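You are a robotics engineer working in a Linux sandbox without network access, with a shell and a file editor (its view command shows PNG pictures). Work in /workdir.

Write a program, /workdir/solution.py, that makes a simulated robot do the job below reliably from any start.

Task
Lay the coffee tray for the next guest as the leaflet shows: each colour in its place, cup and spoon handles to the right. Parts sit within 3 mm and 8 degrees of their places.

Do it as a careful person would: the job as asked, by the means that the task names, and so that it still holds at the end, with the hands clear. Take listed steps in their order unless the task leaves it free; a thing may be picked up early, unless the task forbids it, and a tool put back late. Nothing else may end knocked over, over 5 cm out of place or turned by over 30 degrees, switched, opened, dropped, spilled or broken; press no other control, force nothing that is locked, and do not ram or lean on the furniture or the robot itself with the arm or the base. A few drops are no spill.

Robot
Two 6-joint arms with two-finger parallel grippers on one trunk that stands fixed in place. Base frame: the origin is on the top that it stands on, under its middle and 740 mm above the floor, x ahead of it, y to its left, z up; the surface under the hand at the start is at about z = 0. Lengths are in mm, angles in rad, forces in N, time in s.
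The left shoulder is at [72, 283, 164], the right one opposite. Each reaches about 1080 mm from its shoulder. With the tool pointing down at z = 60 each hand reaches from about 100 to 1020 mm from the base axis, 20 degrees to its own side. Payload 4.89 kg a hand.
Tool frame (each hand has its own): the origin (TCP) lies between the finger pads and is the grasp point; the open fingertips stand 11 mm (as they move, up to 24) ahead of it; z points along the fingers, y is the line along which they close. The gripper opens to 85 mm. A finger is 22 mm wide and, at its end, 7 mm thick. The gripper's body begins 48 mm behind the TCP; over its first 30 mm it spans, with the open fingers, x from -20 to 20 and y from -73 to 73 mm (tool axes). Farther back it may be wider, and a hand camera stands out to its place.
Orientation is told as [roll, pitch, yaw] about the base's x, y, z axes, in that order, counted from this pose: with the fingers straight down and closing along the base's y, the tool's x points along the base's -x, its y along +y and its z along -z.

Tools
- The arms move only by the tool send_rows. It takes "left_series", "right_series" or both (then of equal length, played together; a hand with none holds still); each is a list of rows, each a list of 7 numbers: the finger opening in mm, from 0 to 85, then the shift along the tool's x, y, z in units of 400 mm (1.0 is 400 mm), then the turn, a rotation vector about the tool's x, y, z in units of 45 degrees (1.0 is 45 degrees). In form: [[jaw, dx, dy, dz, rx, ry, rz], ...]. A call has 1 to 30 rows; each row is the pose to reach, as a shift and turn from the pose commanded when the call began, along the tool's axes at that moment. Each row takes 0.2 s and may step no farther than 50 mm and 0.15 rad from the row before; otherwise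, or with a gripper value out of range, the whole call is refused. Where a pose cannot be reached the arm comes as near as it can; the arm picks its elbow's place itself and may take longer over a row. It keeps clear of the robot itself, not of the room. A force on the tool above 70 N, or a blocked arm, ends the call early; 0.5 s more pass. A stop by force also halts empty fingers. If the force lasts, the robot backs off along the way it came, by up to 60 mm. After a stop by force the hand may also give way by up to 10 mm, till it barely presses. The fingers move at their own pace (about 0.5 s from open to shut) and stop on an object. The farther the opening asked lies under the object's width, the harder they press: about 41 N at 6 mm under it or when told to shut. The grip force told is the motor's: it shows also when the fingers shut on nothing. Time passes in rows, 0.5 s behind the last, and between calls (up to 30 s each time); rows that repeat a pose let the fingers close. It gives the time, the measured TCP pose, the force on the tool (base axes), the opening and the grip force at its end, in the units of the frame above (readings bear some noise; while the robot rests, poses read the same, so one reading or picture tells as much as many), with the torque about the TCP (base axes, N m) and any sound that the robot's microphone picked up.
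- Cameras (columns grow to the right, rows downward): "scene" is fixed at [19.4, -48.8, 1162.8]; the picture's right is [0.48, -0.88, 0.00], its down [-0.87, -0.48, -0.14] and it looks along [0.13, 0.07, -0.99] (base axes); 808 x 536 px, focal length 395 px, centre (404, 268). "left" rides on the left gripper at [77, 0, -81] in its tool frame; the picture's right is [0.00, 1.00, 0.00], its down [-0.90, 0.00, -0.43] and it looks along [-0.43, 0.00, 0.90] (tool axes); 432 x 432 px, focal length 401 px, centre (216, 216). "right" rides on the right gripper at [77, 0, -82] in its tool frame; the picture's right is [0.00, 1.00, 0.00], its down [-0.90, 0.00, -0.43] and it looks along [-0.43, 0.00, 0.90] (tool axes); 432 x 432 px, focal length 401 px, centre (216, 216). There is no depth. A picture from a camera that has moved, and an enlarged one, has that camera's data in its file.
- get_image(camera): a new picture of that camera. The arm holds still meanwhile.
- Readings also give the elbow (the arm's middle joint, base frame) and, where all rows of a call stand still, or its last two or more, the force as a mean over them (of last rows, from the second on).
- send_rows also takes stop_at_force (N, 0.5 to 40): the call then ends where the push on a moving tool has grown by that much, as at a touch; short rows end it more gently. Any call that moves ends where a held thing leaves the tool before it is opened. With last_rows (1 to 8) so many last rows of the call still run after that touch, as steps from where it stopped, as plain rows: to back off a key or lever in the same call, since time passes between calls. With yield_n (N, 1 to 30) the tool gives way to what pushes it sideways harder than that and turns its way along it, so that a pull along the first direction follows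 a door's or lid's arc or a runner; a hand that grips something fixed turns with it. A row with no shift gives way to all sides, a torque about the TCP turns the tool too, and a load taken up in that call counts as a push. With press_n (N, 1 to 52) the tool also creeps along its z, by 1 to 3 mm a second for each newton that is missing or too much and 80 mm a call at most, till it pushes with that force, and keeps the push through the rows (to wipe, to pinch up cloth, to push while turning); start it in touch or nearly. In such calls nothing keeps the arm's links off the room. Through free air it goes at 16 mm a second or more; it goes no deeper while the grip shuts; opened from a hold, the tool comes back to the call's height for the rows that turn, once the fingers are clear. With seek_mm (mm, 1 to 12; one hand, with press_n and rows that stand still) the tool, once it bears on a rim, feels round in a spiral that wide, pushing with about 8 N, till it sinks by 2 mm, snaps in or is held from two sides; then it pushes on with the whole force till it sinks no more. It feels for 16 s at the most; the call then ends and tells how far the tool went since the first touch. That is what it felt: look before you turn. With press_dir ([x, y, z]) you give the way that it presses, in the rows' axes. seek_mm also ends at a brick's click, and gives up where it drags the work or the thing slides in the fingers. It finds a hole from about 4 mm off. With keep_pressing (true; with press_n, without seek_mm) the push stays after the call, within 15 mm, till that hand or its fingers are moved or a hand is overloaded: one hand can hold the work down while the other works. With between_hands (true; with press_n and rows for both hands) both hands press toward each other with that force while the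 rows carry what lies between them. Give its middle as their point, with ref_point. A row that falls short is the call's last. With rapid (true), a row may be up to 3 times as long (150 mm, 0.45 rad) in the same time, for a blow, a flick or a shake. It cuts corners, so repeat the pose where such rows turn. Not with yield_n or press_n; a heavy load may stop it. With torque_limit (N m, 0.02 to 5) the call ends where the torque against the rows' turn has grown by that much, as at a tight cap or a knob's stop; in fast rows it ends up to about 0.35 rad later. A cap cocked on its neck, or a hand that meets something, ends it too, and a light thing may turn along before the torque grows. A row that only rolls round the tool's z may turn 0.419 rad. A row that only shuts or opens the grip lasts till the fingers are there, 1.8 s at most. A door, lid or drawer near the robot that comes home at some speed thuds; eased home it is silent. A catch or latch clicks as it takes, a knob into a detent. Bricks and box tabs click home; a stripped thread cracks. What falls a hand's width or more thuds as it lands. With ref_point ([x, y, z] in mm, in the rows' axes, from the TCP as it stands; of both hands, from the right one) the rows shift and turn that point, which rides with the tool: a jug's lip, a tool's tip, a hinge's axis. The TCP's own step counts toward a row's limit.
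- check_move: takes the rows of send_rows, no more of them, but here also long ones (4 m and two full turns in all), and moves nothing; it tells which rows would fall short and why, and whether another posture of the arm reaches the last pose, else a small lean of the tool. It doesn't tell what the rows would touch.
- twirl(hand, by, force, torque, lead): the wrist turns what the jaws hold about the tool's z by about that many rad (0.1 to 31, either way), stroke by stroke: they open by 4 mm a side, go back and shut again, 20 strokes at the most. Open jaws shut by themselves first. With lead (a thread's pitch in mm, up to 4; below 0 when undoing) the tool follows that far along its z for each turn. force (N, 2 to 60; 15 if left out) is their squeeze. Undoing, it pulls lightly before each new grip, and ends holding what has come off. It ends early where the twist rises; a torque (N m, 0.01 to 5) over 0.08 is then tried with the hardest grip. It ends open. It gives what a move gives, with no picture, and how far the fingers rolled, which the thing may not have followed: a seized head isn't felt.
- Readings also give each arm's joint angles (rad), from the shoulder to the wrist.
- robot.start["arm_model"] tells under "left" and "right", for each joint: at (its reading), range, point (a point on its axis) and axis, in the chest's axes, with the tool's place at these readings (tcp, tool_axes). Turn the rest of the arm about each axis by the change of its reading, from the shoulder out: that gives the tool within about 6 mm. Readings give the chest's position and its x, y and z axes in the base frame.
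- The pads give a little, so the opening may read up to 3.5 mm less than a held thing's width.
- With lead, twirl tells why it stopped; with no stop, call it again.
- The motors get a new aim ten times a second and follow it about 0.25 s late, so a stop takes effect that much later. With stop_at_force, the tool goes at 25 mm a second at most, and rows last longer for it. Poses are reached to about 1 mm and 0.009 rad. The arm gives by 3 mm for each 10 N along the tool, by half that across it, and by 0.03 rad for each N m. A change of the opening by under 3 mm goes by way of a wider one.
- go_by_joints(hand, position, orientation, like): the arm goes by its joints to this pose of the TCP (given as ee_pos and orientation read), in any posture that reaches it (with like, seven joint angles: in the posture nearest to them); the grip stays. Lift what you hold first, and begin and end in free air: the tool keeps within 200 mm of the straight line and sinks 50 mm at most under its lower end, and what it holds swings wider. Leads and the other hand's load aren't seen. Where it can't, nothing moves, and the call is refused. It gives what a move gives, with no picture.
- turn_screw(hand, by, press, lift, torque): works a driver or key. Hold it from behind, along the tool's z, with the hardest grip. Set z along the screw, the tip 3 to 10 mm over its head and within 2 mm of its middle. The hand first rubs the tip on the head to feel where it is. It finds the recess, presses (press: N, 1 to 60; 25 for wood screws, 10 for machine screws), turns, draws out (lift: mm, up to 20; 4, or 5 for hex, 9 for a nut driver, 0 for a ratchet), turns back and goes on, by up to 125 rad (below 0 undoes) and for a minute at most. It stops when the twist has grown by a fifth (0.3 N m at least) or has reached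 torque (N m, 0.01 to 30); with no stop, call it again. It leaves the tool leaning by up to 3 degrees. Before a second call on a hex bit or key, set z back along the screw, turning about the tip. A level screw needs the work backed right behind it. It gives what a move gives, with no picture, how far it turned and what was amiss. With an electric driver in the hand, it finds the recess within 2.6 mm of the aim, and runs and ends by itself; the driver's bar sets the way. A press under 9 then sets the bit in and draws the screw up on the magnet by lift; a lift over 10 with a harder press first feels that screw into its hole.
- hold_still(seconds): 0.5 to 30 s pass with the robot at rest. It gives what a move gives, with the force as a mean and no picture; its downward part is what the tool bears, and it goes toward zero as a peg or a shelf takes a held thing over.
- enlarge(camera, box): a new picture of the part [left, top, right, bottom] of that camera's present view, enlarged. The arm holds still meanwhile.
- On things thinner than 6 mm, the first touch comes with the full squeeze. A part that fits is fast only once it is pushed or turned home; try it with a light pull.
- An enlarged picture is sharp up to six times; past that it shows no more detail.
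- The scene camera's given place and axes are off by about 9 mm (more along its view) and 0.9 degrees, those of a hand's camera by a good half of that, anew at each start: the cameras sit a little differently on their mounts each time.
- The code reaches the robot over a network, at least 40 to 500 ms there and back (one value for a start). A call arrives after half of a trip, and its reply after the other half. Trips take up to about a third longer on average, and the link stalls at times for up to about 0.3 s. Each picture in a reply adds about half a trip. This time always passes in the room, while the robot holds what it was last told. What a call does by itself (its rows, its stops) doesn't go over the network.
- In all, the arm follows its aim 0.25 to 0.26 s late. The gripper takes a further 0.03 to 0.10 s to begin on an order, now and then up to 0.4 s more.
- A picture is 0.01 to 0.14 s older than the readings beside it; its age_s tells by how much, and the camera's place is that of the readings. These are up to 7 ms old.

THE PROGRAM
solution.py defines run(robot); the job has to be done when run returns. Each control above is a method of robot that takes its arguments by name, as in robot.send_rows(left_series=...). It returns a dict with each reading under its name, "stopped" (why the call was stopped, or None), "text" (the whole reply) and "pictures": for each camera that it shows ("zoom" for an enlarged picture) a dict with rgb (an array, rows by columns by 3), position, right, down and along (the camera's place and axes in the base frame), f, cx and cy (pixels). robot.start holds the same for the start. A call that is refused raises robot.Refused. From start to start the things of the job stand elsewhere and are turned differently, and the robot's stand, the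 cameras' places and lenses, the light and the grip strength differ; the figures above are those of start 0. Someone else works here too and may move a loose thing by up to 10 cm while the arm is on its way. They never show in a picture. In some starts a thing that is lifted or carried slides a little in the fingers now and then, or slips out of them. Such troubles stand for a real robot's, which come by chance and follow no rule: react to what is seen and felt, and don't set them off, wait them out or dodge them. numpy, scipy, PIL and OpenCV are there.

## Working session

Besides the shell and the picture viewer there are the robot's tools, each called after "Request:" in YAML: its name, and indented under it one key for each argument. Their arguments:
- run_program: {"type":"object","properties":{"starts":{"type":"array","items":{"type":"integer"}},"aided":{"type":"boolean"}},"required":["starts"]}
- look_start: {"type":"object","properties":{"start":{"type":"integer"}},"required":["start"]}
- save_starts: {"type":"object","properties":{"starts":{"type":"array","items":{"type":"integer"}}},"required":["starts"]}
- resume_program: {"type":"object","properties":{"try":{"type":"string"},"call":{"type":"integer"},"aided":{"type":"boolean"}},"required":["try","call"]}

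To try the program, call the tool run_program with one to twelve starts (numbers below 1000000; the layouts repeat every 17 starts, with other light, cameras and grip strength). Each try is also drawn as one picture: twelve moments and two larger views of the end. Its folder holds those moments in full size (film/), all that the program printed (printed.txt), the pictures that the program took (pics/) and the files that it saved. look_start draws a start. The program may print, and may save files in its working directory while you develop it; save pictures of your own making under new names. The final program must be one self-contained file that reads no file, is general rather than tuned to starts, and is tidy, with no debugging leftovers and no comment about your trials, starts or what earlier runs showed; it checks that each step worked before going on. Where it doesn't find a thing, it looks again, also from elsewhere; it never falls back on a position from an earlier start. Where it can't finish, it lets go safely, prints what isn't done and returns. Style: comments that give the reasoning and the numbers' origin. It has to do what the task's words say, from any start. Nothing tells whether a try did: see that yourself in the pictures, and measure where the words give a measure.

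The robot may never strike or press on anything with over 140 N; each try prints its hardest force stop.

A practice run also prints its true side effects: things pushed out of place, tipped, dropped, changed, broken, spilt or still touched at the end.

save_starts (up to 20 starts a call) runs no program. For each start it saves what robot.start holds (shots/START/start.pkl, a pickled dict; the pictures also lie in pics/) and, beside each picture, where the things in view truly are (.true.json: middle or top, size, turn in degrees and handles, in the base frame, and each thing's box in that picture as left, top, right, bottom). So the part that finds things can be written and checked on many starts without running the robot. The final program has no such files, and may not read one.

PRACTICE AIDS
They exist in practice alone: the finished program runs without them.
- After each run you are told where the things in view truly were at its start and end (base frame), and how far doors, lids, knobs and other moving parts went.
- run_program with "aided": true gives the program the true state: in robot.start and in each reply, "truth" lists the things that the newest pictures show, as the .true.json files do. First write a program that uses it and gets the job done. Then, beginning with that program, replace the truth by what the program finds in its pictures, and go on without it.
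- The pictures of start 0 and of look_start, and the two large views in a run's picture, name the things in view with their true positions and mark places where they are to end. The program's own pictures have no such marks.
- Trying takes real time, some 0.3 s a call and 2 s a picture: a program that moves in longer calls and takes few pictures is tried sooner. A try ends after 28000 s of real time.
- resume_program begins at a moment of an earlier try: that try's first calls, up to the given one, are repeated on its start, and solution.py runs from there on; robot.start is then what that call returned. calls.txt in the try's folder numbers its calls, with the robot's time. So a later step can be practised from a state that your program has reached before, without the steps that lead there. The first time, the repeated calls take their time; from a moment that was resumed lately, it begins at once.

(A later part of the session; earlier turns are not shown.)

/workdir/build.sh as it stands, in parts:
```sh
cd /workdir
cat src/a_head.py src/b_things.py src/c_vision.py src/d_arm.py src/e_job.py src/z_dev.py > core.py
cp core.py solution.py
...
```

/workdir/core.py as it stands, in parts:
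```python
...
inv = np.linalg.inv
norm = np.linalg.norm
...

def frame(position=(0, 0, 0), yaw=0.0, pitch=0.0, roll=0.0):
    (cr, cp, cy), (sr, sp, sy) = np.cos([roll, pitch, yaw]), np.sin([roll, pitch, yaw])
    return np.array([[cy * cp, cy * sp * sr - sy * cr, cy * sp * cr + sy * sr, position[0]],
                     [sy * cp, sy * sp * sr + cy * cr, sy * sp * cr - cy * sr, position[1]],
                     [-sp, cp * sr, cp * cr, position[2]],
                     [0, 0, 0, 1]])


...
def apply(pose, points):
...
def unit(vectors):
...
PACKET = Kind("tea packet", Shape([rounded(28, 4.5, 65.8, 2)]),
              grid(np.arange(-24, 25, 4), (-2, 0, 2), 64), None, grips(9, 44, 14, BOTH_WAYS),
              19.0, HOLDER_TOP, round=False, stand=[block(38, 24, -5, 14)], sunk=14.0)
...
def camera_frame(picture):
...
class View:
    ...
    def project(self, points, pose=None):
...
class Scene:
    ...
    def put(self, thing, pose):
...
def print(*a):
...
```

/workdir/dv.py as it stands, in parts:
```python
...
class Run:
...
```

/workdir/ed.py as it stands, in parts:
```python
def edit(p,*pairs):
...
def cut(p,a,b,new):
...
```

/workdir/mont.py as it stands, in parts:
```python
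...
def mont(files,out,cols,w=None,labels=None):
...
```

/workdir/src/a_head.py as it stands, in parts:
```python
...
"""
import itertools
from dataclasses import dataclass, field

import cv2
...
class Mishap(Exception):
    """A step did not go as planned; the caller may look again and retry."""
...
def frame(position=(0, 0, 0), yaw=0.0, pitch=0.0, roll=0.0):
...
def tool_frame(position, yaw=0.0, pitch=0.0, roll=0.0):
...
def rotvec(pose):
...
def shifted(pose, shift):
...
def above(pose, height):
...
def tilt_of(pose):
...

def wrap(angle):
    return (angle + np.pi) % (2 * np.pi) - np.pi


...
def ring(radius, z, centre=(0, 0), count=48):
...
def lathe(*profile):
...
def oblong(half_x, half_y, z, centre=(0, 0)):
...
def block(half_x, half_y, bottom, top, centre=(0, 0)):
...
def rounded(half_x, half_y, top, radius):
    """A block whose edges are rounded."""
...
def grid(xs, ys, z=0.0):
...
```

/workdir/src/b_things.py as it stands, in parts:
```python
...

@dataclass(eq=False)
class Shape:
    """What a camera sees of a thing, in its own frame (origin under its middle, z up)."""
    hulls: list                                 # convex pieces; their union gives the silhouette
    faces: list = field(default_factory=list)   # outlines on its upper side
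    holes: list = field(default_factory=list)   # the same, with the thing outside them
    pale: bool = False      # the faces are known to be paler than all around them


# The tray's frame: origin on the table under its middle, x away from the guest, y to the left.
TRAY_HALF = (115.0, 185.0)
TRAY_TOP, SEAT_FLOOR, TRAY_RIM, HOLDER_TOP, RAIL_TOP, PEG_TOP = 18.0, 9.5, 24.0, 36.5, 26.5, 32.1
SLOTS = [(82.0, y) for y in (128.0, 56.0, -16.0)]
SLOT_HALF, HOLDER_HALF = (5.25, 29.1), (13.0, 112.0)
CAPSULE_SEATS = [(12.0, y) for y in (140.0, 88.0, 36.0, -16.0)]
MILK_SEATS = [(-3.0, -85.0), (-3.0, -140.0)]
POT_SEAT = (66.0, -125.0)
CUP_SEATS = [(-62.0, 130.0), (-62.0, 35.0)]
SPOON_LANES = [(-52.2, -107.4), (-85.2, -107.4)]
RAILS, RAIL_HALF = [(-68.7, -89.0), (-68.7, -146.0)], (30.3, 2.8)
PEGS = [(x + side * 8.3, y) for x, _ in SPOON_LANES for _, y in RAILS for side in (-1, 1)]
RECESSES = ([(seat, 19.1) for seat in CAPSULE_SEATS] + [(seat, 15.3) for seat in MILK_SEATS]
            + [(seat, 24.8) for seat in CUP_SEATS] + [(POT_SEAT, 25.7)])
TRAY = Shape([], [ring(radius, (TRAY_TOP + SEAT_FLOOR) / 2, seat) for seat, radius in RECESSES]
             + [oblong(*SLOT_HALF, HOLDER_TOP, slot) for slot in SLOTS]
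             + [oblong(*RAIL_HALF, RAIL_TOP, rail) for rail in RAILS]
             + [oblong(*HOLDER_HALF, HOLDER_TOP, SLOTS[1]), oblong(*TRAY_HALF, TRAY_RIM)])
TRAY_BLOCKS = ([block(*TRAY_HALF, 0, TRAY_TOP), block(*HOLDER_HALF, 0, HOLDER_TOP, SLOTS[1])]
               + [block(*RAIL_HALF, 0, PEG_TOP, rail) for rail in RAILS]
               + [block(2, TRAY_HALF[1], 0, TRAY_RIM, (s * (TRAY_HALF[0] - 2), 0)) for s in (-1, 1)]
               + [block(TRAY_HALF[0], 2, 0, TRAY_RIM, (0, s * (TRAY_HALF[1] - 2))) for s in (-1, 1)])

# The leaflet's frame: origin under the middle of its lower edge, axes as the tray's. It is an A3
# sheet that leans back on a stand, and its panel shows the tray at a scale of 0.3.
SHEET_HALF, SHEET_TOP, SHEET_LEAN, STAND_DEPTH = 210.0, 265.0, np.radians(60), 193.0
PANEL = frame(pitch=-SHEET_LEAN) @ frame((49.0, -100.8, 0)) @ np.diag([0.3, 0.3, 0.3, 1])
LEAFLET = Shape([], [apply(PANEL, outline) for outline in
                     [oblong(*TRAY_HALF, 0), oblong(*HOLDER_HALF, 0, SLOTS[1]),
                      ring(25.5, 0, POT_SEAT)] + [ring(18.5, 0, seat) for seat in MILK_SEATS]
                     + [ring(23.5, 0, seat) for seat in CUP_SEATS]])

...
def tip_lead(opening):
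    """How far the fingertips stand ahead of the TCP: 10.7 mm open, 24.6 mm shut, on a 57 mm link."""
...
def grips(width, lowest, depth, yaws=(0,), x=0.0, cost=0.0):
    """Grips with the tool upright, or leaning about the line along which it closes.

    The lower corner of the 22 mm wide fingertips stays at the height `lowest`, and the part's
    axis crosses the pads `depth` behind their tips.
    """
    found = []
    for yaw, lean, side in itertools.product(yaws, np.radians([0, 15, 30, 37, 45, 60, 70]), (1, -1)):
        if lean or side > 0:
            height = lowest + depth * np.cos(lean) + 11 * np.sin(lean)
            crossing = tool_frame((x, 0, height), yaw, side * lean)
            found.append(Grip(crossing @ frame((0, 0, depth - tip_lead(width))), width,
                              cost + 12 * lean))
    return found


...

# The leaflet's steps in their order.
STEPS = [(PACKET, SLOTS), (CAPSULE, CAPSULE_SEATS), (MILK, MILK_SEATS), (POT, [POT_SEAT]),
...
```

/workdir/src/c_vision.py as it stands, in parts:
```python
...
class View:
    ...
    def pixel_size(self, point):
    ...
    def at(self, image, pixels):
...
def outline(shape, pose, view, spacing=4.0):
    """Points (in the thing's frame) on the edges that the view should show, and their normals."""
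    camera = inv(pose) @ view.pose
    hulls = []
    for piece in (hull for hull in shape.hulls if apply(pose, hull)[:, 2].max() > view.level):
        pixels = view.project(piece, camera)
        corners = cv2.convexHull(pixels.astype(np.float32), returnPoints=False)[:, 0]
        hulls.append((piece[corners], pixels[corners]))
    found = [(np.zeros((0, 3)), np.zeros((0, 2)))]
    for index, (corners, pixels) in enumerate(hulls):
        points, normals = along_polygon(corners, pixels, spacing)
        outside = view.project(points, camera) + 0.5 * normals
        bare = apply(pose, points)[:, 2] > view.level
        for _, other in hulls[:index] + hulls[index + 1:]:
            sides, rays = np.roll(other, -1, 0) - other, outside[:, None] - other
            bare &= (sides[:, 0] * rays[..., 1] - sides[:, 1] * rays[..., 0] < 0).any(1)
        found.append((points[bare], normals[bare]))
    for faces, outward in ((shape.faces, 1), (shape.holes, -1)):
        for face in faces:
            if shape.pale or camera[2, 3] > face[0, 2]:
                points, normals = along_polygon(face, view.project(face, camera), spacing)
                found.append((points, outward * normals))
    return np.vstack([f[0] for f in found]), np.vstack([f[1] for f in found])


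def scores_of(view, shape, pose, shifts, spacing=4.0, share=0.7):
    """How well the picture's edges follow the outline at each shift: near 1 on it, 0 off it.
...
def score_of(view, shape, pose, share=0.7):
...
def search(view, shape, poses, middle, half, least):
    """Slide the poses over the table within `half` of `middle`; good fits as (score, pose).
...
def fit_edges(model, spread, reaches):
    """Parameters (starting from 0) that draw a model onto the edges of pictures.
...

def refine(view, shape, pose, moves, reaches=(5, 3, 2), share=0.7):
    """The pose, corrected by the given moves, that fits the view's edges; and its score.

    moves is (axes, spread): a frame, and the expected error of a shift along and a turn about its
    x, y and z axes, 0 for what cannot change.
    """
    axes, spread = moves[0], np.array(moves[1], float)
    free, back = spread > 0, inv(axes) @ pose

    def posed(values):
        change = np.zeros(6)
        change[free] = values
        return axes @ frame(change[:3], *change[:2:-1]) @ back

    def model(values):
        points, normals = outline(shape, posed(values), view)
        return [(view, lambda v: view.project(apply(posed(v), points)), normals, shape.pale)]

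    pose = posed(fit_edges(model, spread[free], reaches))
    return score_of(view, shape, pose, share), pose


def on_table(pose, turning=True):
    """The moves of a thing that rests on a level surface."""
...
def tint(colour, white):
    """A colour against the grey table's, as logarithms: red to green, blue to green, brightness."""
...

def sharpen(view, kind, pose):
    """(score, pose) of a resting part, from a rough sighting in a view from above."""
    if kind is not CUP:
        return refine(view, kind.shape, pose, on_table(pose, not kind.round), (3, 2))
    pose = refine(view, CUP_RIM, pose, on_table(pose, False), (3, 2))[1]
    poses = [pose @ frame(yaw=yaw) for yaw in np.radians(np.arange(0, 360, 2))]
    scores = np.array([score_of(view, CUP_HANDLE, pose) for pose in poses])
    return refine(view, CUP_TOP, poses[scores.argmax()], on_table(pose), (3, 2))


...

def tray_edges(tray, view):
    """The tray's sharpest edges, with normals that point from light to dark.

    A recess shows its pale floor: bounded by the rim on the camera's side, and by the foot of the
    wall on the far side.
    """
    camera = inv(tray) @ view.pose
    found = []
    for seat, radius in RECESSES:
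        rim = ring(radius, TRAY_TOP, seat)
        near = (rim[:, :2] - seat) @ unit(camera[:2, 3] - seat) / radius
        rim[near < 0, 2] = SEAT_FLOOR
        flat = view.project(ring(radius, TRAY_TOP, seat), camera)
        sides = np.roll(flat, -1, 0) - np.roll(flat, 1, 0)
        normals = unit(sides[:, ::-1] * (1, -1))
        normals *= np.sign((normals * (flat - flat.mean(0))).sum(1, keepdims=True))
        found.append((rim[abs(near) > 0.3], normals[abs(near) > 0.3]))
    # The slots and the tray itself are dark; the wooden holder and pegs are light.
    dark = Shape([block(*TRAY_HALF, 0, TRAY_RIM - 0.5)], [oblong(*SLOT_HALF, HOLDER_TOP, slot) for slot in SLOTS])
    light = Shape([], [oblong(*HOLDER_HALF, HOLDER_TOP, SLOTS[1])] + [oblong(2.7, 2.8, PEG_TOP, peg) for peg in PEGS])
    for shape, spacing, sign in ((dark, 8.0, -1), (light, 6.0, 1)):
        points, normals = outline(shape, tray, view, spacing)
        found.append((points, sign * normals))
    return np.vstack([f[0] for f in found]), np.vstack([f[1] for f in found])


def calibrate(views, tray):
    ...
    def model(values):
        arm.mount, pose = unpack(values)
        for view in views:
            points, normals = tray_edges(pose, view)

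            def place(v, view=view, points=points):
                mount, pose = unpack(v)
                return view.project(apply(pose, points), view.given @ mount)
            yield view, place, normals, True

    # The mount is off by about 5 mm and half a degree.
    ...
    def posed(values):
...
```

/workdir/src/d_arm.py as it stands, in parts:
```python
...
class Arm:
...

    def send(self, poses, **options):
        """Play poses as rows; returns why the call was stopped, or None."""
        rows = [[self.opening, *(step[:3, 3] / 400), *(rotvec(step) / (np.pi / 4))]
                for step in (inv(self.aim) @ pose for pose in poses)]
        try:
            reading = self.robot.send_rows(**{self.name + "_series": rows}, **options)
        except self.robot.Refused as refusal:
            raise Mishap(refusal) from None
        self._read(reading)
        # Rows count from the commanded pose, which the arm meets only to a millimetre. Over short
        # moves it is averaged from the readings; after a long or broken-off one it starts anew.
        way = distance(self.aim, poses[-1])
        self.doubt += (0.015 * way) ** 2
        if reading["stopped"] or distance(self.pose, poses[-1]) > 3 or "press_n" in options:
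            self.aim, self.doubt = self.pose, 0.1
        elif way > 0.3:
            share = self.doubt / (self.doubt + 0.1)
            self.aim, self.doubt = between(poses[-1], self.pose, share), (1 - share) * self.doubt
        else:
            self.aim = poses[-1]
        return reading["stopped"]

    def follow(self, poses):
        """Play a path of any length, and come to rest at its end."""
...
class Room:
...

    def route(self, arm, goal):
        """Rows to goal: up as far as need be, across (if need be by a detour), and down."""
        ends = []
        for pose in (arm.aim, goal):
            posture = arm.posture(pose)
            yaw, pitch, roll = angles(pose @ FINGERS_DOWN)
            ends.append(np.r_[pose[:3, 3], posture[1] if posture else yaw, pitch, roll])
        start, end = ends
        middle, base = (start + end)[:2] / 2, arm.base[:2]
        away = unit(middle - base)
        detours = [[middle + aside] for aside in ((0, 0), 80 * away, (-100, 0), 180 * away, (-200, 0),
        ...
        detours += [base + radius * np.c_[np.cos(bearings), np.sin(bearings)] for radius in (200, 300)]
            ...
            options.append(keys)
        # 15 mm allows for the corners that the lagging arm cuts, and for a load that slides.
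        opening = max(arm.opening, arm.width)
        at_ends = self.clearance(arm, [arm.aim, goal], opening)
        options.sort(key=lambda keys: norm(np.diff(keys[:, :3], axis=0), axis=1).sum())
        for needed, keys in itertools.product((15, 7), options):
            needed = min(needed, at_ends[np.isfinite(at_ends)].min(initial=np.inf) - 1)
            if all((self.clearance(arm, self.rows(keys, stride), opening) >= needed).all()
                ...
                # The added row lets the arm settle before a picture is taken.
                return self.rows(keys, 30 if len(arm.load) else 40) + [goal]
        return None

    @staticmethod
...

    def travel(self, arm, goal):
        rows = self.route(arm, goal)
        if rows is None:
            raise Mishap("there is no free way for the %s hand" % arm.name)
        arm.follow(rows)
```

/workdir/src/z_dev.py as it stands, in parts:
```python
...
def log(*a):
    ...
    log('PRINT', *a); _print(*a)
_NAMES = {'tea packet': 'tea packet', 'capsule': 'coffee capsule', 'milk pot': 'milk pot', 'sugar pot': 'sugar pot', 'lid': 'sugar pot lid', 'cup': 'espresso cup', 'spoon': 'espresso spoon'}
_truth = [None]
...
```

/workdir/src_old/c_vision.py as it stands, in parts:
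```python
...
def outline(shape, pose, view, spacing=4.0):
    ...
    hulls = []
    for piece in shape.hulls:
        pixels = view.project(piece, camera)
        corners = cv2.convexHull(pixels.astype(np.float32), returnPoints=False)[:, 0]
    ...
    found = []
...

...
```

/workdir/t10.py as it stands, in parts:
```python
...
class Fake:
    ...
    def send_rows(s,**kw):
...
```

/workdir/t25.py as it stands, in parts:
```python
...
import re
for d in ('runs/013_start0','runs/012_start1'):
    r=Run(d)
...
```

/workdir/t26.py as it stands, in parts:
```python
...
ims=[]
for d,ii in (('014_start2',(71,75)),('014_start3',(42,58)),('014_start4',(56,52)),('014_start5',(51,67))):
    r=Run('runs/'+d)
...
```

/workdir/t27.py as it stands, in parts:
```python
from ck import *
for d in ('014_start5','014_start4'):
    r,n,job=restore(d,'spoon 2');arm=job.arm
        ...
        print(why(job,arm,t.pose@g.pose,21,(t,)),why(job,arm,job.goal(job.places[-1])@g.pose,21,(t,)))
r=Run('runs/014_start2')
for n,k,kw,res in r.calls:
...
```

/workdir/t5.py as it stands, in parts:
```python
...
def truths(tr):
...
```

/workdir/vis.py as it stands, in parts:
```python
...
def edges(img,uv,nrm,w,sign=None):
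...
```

```bash
cd /workdir && cat > t29.py <<'E'
from t5 import *
ims=[];best={}
for d in ('013_start0','014_start2','014_start3','014_start4','014_start5'):
    r=Run('runs/'+d)
    for i,v in enumerate(r.views):
        cam=np.array(v['picture']['position'])
        for k,p in truths(v['truth'] or []):
            if k is not PACKET: continue
            m=apply(p,k.middle);u=unit(cam-m);s=u[0]
            if abs(s)<.3: continue
            a=r.put(v['arm'],v['tool']);pc=v['picture'];loc=apply(inv(camera_frame(pc)),m);px=loc[:2]/loc[2]*pc['f']+(pc['cx'],pc['cy'])
            if loc[2]<0 or px.min()<60 or px.max()>372: continue
            q=abs(s)*pc['f']/norm(cam-m)
            best.setdefault(s>0,[]).append((q,d,i,p))
for side in best:
    seen=set()
    for q,d,i,p in sorted(best[side],key=lambda b:-b[0]):
        key=(d,int(p[0,3]/30),int(p[1,3]/30))
        if key in seen: continue
        seen.add(key)
        if len(seen)>6: break
        V=Run('runs/'+d).V(i);g=np.array([[[x,4.5 if side else -4.5,z] for x in np.linspace(32,-32,160)*(1 if side else -1)] for z in np.linspace(70,-4,185)])
        px=V.project(apply(p,g)).astype(np.float32);ims.append(cv2.remap(V.rgb,px[...,0],px[...,1],1).clip(0,255).astype(np.uint8))
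    print(side,len(seen))
mont(ims,'v/m.png',6)
E
python3 t29.py
```

```text
   0.0 PRINT False 7
False 7
   0.0 PRINT True 4
True 4
```

View /workdir/v/m.png

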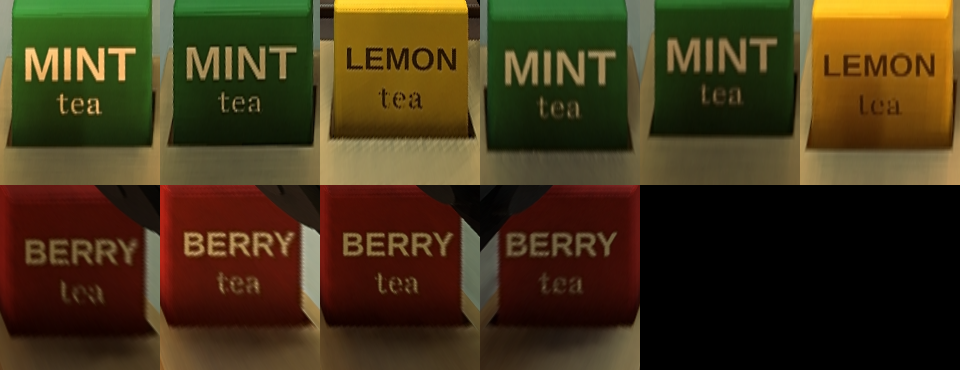

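```bash
cd /workdir && cp -r src src_v2 && python3 - <<'E'
from ed import *
# ---------------- things
cut('src/b_things.py','@dataclass(eq=False)\nclass Grip:','# The leaflet\'s steps','''@dataclass(eq=False)
class Grip:
    pose: np.ndarray    # of the tool, in the part's frame
    width: float
    cost: float
    opening: float      # of the fingers as they come and go


def grips(width, lowest, depth, yaws=(0,), x=0.0, cost=0.0, leans=(0, 15, 30, 37, 45, 60, 70), play=14):
    """Grips with the tool upright, or leaning (in degrees) about the line along which it closes.

    The lower corner of the 22 mm wide fingertips stays at the height `lowest`, and the part's
    axis crosses the pads `depth` behind their tips. The fingers open `play` wider than the part.
    """
    found = []
    for yaw, lean, side in itertools.product(yaws, np.radians(leans), (1, -1)):
        if lean or side > 0:
            height = lowest + depth * np.cos(lean) + 11 * np.sin(lean)
            crossing = tool_frame((x, 0, height), yaw, side * lean)
            found.append(Grip(crossing @ frame((0, 0, depth - tip_lead(width))), width,
                              cost + 12 * lean, width + play))
    return found


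@dataclass(eq=False)
class Kind:
    """One kind of part. A handle, or a packet's width, lies along its x axis."""
    name: str
    shape: Shape
    patch: np.ndarray       # points that show its colour from above
    tint: tuple             # that colour, see tint(); None where the leaflet has to tell
    grips: list             # all keep the fingertips 2.5 mm or more over the tray
    floor: float = SEAT_FLOOR       # height of its underside when laid
    brim: float = TRAY_TOP          # height of the edge that it passes on its way in
    tipped: list = ()       # (pitch, roll) in degrees in which it can lie after a fall
    round: bool = True
    stand: list = ()        # blocks of the stand on which it waits
    sunk: float = 0.0       # how much of it a slot hides

    def __post_init__(self):
        self.points = np.vstack([hull[::max(1, len(hull) // 16)] for hull in self.shape.hulls])
        self.middle = (self.points.min(0) + self.points.max(0)) / 2
        self.radius = norm(self.points - self.middle, axis=1).max()
        self.waiting = -min((points[:, 2].min() for points in self.stand), default=0.0)


BOTH_WAYS = np.array([0, np.pi])
TEAL, WHITE = (-0.75, -0.1, -0.45), (0.06, 0.02, 0.3)

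# A packet that lies flat is taken by its narrow sides, the fingertips reaching `past` its middle
# plane; the fingers open less then, as its neighbour in the holder is only 16 mm away.
PACKET = Kind("tea packet", Shape([rounded(28, 4.5, 65.8, 2)]),
              grid(np.arange(-24, 25, 4), (-2, 0, 2), 63), None,
              grips(9, 44, 14, BOTH_WAYS)
              + [grip for lean, past in itertools.product((45, 60, 70), (3.7, 1.5))
                 for grip in grips(56, 36, (past - 11 * np.cos(np.radians(lean))) / np.sin(np.radians(lean)),
                                   BOTH_WAYS + np.pi / 2, cost=30 - 3 * past, leans=[lean], play=8)],
              19.0, HOLDER_TOP, [(0, 90), (90, 0)], round=False,
              stand=[block(38, 24, -5, 14)], sunk=14.0)
CAPSULE = Kind("capsule", Shape([lathe((18.5, 0), (18.5, 1.2)),
                                 lathe((15.3, 1.2), (12.3, 25), (10.2, 28.6))], [ring(10.2, 28.6)]),
               lathe((11, 8), (10, 18), (6, 27)), None, grips(28, 11, 8), tipped=[(104, 0), (180, 0)])
MILK = Kind("milk pot", Shape([lathe((13, 0), (15.8, 27.3)), lathe((18.8, 27.3), (18.8, 28.6))],
                              [ring(18.8, 28.6)]),
            lathe((11, 28.6), (15, 28.6)), (-0.24, 0.35, 0.3), grips(37.6, 14, 14),
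            tipped=[(78, 0), (180, 0)])
POT = Kind("sugar pot", Shape([lathe((25, 0), (25, 43.6))], [ring(25, 43.6)], [ring(22.2, 43.6)]),
           ring(23.6, 43.6), TEAL, grips(50, 16, 14), tipped=[(90, 0)])
LID = Kind("lid", Shape([lathe((21, 0), (21, 6)), lathe((25.4, 6), (25.4, 8.8)),
                         lathe((7, 8.8), (8.5, 24), (5.8, 26.7))]),
           lathe((11, 8.8), (16, 8.8), (21, 8.8)), TEAL, grips(17, 11.5, 11),
           SEAT_FLOOR + 43.6 - 6, SEAT_FLOOR + 43.6, [(138, 0)])
CUP = Kind("cup", Shape([lathe((23.5, 0), (27.4, 13), (27.4, 55.7)),
                         block(11.2, 3.2, 19.3, 50.7, (38.2, 0))],
                        [ring(27.4, 55.7)], [ring(24.2, 55.7)]),
           ring(25.8, 55.7), WHITE,
           [grip for askew in (0, 0.35, -0.35, 0.7, -0.7)
            for grip in grips(54.8, 28, 13, BOTH_WAYS + askew, cost=8 * abs(askew))],
           tipped=[(48, 0), (32, 90), (32, -90)], round=False)
# From afar, white china hardly stands out from the grey table but for its lit upper faces.
CUP_RIM = Shape([], CUP.shape.faces, CUP.shape.holes, pale=True)
CUP_HANDLE = Shape([], [oblong(9.5, 3.1, 47.5, (37.5, 0))], pale=True)
CUP_TOP = Shape([], CUP_RIM.faces + CUP_HANDLE.faces, CUP_RIM.holes, pale=True)
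# The camera sees the spoon's bowl only with the tool turned one way, so the other way costs more.
# The shallow grips are for a spoon that lies on the table.
SPOON = Kind("spoon", Shape([block(38.8, 3.4, 0, 4.0, (13.7, 0)),
                             ring(1, 0) * (14.0, 9.6, 0) + (-38.8, 0, 5.0)]),
             grid(np.arange(-20, 50, 2), (0,), 4), (0.05, -0.03, 0.1),
             [grip for (lowest, extra), (yaw, more) in itertools.product(((-3.5, 0), (0.8, 20)),
                                                                         ((0, 0), (np.pi, 15)))
              for grip in grips(7, lowest, 5, [yaw], x=8, cost=extra + more)],
             RAIL_TOP, PEG_TOP, round=False,
             stand=[block(45, 18, -13, -8, (10, 0))]
             + [block(3, 18, -13, 6, (x, 0)) for x in (-18, 39)])

''')
# ---------------- vision
edit('src/c_vision.py','''    for piece in (hull for hull in shape.hulls if apply(pose, hull)[:, 2].max() > view.level):
''','''    for piece in shape.hulls:
''','''    found = [(np.zeros((0, 3)), np.zeros((0, 2)))]
''','''    found = []
''',
'''def refine(view, shape, pose, moves, reaches=(5, 3, 2), share=0.7):
    """The pose, corrected by the given moves, that fits the view's edges; and its score.
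''','''def refine(views, shape, pose, moves, reaches=(5, 3, 2), share=0.7):
    """(score, pose) after correcting a pose by the given moves to fit the views' edges.
''',
'''        points, normals = outline(shape, posed(values), view)
        return [(view, lambda v: view.project(apply(posed(v), points)), normals, shape.pale)]

    pose = posed(fit_edges(model, spread[free], reaches))
    return score_of(view, shape, pose, share), pose
''','''        for view in views:
            points, normals = outline(shape, posed(values), view)
            yield (view, lambda v, view=view, points=points: view.project(apply(posed(v), points)),
                   normals, shape.pale)

    pose = posed(fit_edges(model, spread[free], reaches))
    return np.mean([score_of(view, shape, pose, share) for view in views]), pose
''')
cut('src/c_vision.py','def sharpen(','def tray_edges(','''def best_of(fits):
    return max(fits, key=lambda fit: fit[0])


def sharpen(view, kind, pose):
    """(score, pose) of a resting part, from a rough sighting in a view from above."""
    if kind is not CUP or not upright(pose):
        return refine([view], kind.shape, pose, on_table(pose, not (kind.round and upright(pose))), (3, 2))
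    pose = refine([view], CUP_RIM, pose, on_table(pose, False), (3, 2))[1]
    pose = max((pose @ frame(yaw=yaw) for yaw in np.radians(np.arange(0, 360, 2))),
               key=lambda pose: score_of(view, CUP_HANDLE, pose))
    return refine([view], CUP_TOP, pose, on_table(pose), (3, 2))


def locate(view, kind, pose, within, from_above=True):
    """(score, pose) of a resting part that is expected within so many mm of a pose.

    Only a view from above shows where a cup's handle points.
    """
    cup = kind is CUP and upright(pose)
    start = shifted(pose, -pose[:3, 3] * (1, 1, 0))
    turns = (0,) if kind.round or cup else (0, -0.04, 0.04, -0.08, 0.08)
    view.level = pose[2, 3] + kind.sunk if kind.sunk and upright(pose) else -np.inf
    hits = search(view, CUP_RIM if cup and from_above else kind.shape,
                  [frame(yaw=turn) @ start for turn in turns], pose[:3, 3], (within, within), 0.25)
    if not hits:
        fit = 0.0, pose
    elif cup and not from_above:
        fit = refine([view], kind.shape, hits[0][1], on_table(hits[0][1], False), (3, 2))
    else:
        fit = sharpen(view, kind, hits[0][1])
    view.level = -np.inf
    return fit


def resting_poses(kind, pixel, level):
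    """For each way in which a part can rest on a level: its poses at all turns, 3 pixels apart."""
    groups = []
    for pitch, roll in np.radians([(0, 0), *kind.tipped]):
        pose = frame(pitch=pitch, roll=roll) @ frame(-kind.middle)
        pose = above(pose, level - apply(pose, kind.points)[:, 2].min())
        span = np.pi if kind is PACKET else 2 * np.pi
        step = span if kind.round and abs(np.cos(pitch)) > 0.99 else 3 * pixel / kind.radius
        groups.append([frame(yaw=yaw) @ pose for yaw in np.arange(0, span, step)])
    return groups


def locate_stray(top, side, kind, middle):
    """(score, pose) of a part that lies anyhow near a point, from two views of it."""
    views, fits, leaning = [top, side], [], []
    near = grid(*[np.arange(-6, 6.1, 1.0)] * 2)
    for poses in resting_poses(kind, top.pixel_size(middle), TRAY_TOP / 2):
        for _, pose in search(top, kind.shape, poses, middle, (30, 30), 0.2)[:1]:
            # The first view leaves open how far along its line of sight the part is.
            centre = apply(pose, kind.middle)
            sight = (top.pose[:3, 3] - centre) / (top.pose[2, 3] - centre[2])
            for level in {0.0, TRAY_TOP} | ({kind.waiting, kind.floor} if upright(pose) else set()):
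                flat = shifted(pose, sight * (level - TRAY_TOP / 2))
                fits.append(refine(views, kind.shape, flat, on_table(flat), (6, 4, 2)))
            # It may also lean on something.
            rises = np.outer(np.arange(-12, 50, 1.0), sight)
            for tilt in itertools.product(np.arange(-0.6, 0.61, 0.15), repeat=2):
                tilted = frame(centre, 0, *tilt) @ shifted(pose, -centre)
                first = scores_of(top, kind.shape, tilted, near, 6.0)
                tilted = shifted(tilted, near[first.argmax()])
                second = scores_of(side, kind.shape, tilted, rises, 6.0)
                leaning.append((first.max() + second.max(), shifted(tilted, rises[second.argmax()])))
    for _, pose in sorted(leaning, key=lambda fit: -fit[0])[:10]:
        score, pose = refine(views, kind.shape, pose,
                             (frame(apply(pose, kind.middle)), (3, 3, 3, 0.1, 0.1, 0.1)), (6, 4, 3, 2))
        # More freedom always fits a little better, so it is believed only on clear evidence.
        fits.append((score - 0.08, pose))
    score, pose = best_of(fits + [(0.0, frame(middle))])
    log("     stray", ["%.2f t%.0f z%.0f" % (s, np.degrees(tilt_of(p)), apply(p, kind.points)[:, 2].min()) for s, p in sorted(fits, key=lambda f: -f[0])[:4]])
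    if kind is CUP and tilt_of(pose) < 0.01:
        pose = sharpen(top, kind, pose)[1]
    return score, read_packet(views, pose) if kind is PACKET else pose


def read_packet(views, pose):
    """Of the four poses with a packet's outline, the one with its print upright.

    Both faces bear the name between 38 and 50 mm up, and nothing as far from the top.
    """
    def ink(pose):
        spreads = []
        for view in views:
            face = 4.5 * np.sign((inv(pose) @ view.pose)[1, 3])
            band = grid(np.arange(-22, 23), np.arange(40, 49), face)[:, (0, 2, 1)]
            spreads.append(view.at(view.tones, view.project(apply(pose, band))).std(0).sum())
        return sum(spreads)

    pose = max(pose, pose @ frame((0, 0, 2 * PACKET.middle[2]), pitch=np.pi), key=ink)
    # The face that is up will be the one toward the guest, where there is room for the hand.
    turned = pose @ frame(yaw=np.pi)
    return min(pose, turned, key=lambda pose: pose[1, 0] if upright(pose) else pose[2, 1])


def locate_in_hand(view, kind, held):
    """(score, pose in the tool's frame) of a gripped part.

    Between flat pads it can slide down and turn about the line along which they close.
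    """
    pads = view.tool @ frame((0, 0, tip_lead(view.arm.width) - 10))
    pads = pads @ frame(pitch=np.arctan2(-pads[2, 0], -pads[2, 2]))     # z now points down
    pose = refine([view], kind.shape, view.tool @ held, (pads, (0.1, 0.5, 0.1, 0, 0, 0)), (4, 2), 0.4)[1]

    def best_slide(pose, across):
        slides = np.array([(x, 0, z) for x in across for z in np.arange(-4, 22, 0.5)])
        shifts = slides @ pads[:3, :3].T
        scores = scores_of(view, kind.shape, pose, shifts, 6.0, 0.4) - abs(slides) @ (0.01, 0, 0.004)
        return scores.max(), shifted(pose, shifts[scores.argmax()])

    slid = refine([view], kind.shape, best_slide(pose, [0])[1], (pads, (0.3, 0.3, 1, 0, 0, 0)), (3, 2), 0.4)
    options = []
    for turn in np.radians(np.arange(-60, 61, 3)):
        score, turned = best_slide(pads @ frame(pitch=turn) @ inv(pads) @ pose, np.arange(-8, 8.1, 0.8))
        options.append((score - 0.15 * abs(turn), turned))
    turned = refine([view], kind.shape, best_of(options)[1], (pads, (0.7, 0.3, 0.7, 0, 0.03, 0)), (3, 2), 0.4)
    log("     in hand", *["%.2f %s %.1f |" % (s, (p - view.tool @ held)[:3, 3].round(1), np.degrees(rotvec(inv(view.tool) @ p @ inv(held)))[1]) for s, p in (slid, turned)])
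    # A turn has to show clearly, as the freer fit always scores a little higher.
    score, pose = turned if turned[0] > slid[0] + 0.17 else slid
    return score, inv(view.tool) @ pose


''')
edit('src/a_head.py','''def wrap(angle):
    return (angle + np.pi) % (2 * np.pi) - np.pi
''','''def upright(pose):
    return tilt_of(pose) < 0.3
''','import itertools\n','import itertools\nfrom contextlib import suppress\n')
edit('src/z_dev.py',"_NAMES = {","def wrap(a): return (a + np.pi) % (2 * np.pi) - np.pi\n_NAMES = {")
# ---------------- arm
edit('src/d_arm.py','''    def send(self, poses, **options):
        """Play poses as rows; returns why the call was stopped, or None."""
        rows = [[self.opening, *(step[:3, 3] / 400), *(rotvec(step) / (np.pi / 4))]
                for step in (inv(self.aim) @ pose for pose in poses)]
        try:
            reading = self.robot.send_rows(**{self.name + "_series": rows}, **options)
''','''    def series(self, poses):
        """Poses as the robot takes them."""
        rows, last = [], np.zeros(3)
        for step in (inv(self.aim) @ pose for pose in poses):
            # Past half a turn the rotation vector has to grow on rather than flip.
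            turn = rotvec(step)
            last = min(turn, turn - 2 * np.pi * unit(turn), key=lambda option: norm(option - last))
            rows.append([self.opening, *(step[:3, 3] / 400), *(last / (np.pi / 4))])
        return {self.name + "_series": rows}

    def reaches(self, poses):
        """Whether the robot itself finds that it can go through these poses."""
        picks = np.unique(np.linspace(0, len(poses) - 1, 30).round().astype(int))
        try:
            reply = self.robot.check_move(**self.series([poses[index] for index in picks]))
        except self.robot.Refused:
            return False
        if "fall short" in reply["text"]: log("   check", len(picks), reply["text"][:120])
        return "fall short" not in reply["text"]

    def send(self, poses, **options):
        """Play poses as rows; returns why the call was stopped, or None."""
        try:
            reading = self.robot.send_rows(**self.series(poses), **options)
''',
'''    def route(self, arm, goal):
        """Rows to goal: up as far as need be, across (if need be by a detour), and down."""
''','''    def route(self, arm, goal, onward=()):
        """Rows to goal: up as far as need be, across (if need be by a detour), and down.

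        None if there is no way, or if the arm could not go on from there to the onward poses.
        """
''',
'''        # 15 mm allows for the corners that the lagging arm cuts, and for a load that slides.
''','''        # 20 mm allow for the corners that the lagging arm cuts, and for a load that slides.
''',
'''        for needed, keys in itertools.product((15, 7), options):
''','''        refusals = 0
        for needed, keys in itertools.product((20, 8), options):
''',
'''                return self.rows(keys, 30 if len(arm.load) else 40) + [goal]
        return None
''','''                rows = self.rows(keys, 25 if len(arm.load) else 40) + [goal]
                if arm.reaches(rows + list(onward)):
                    return rows
                refusals += 1
                if refusals == 3:
                    break
        return None
''','''
    def travel(self, arm, goal):
        rows = self.route(arm, goal)
        if rows is None:
            raise Mishap("there is no free way for the %s hand" % arm.name)
        arm.follow(rows)
''','''
    def travel(self, arm, goal, onward=()):
        """Go to goal if there is a way; True if there was."""
        rows = self.route(arm, goal, onward)
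        if rows:
            arm.follow(rows)
        return bool(rows)
''')
E
grep -n "refine(" src/e_job.py
```

```text
96:                score, tray = refine(view, TRAY, pose, on_table(pose))
157:        self.move_tray(follow_tray(refine(view, TRAY, hits[0][1], on_table(hits[0][1]))[1], view, 1.0))
174:        pose = refine(view, LEAFLET, hits[0][1], on_table(hits[0][1]))[1]
176:        score, pose = refine(zoom, LEAFLET, pose, on_table(pose))
```

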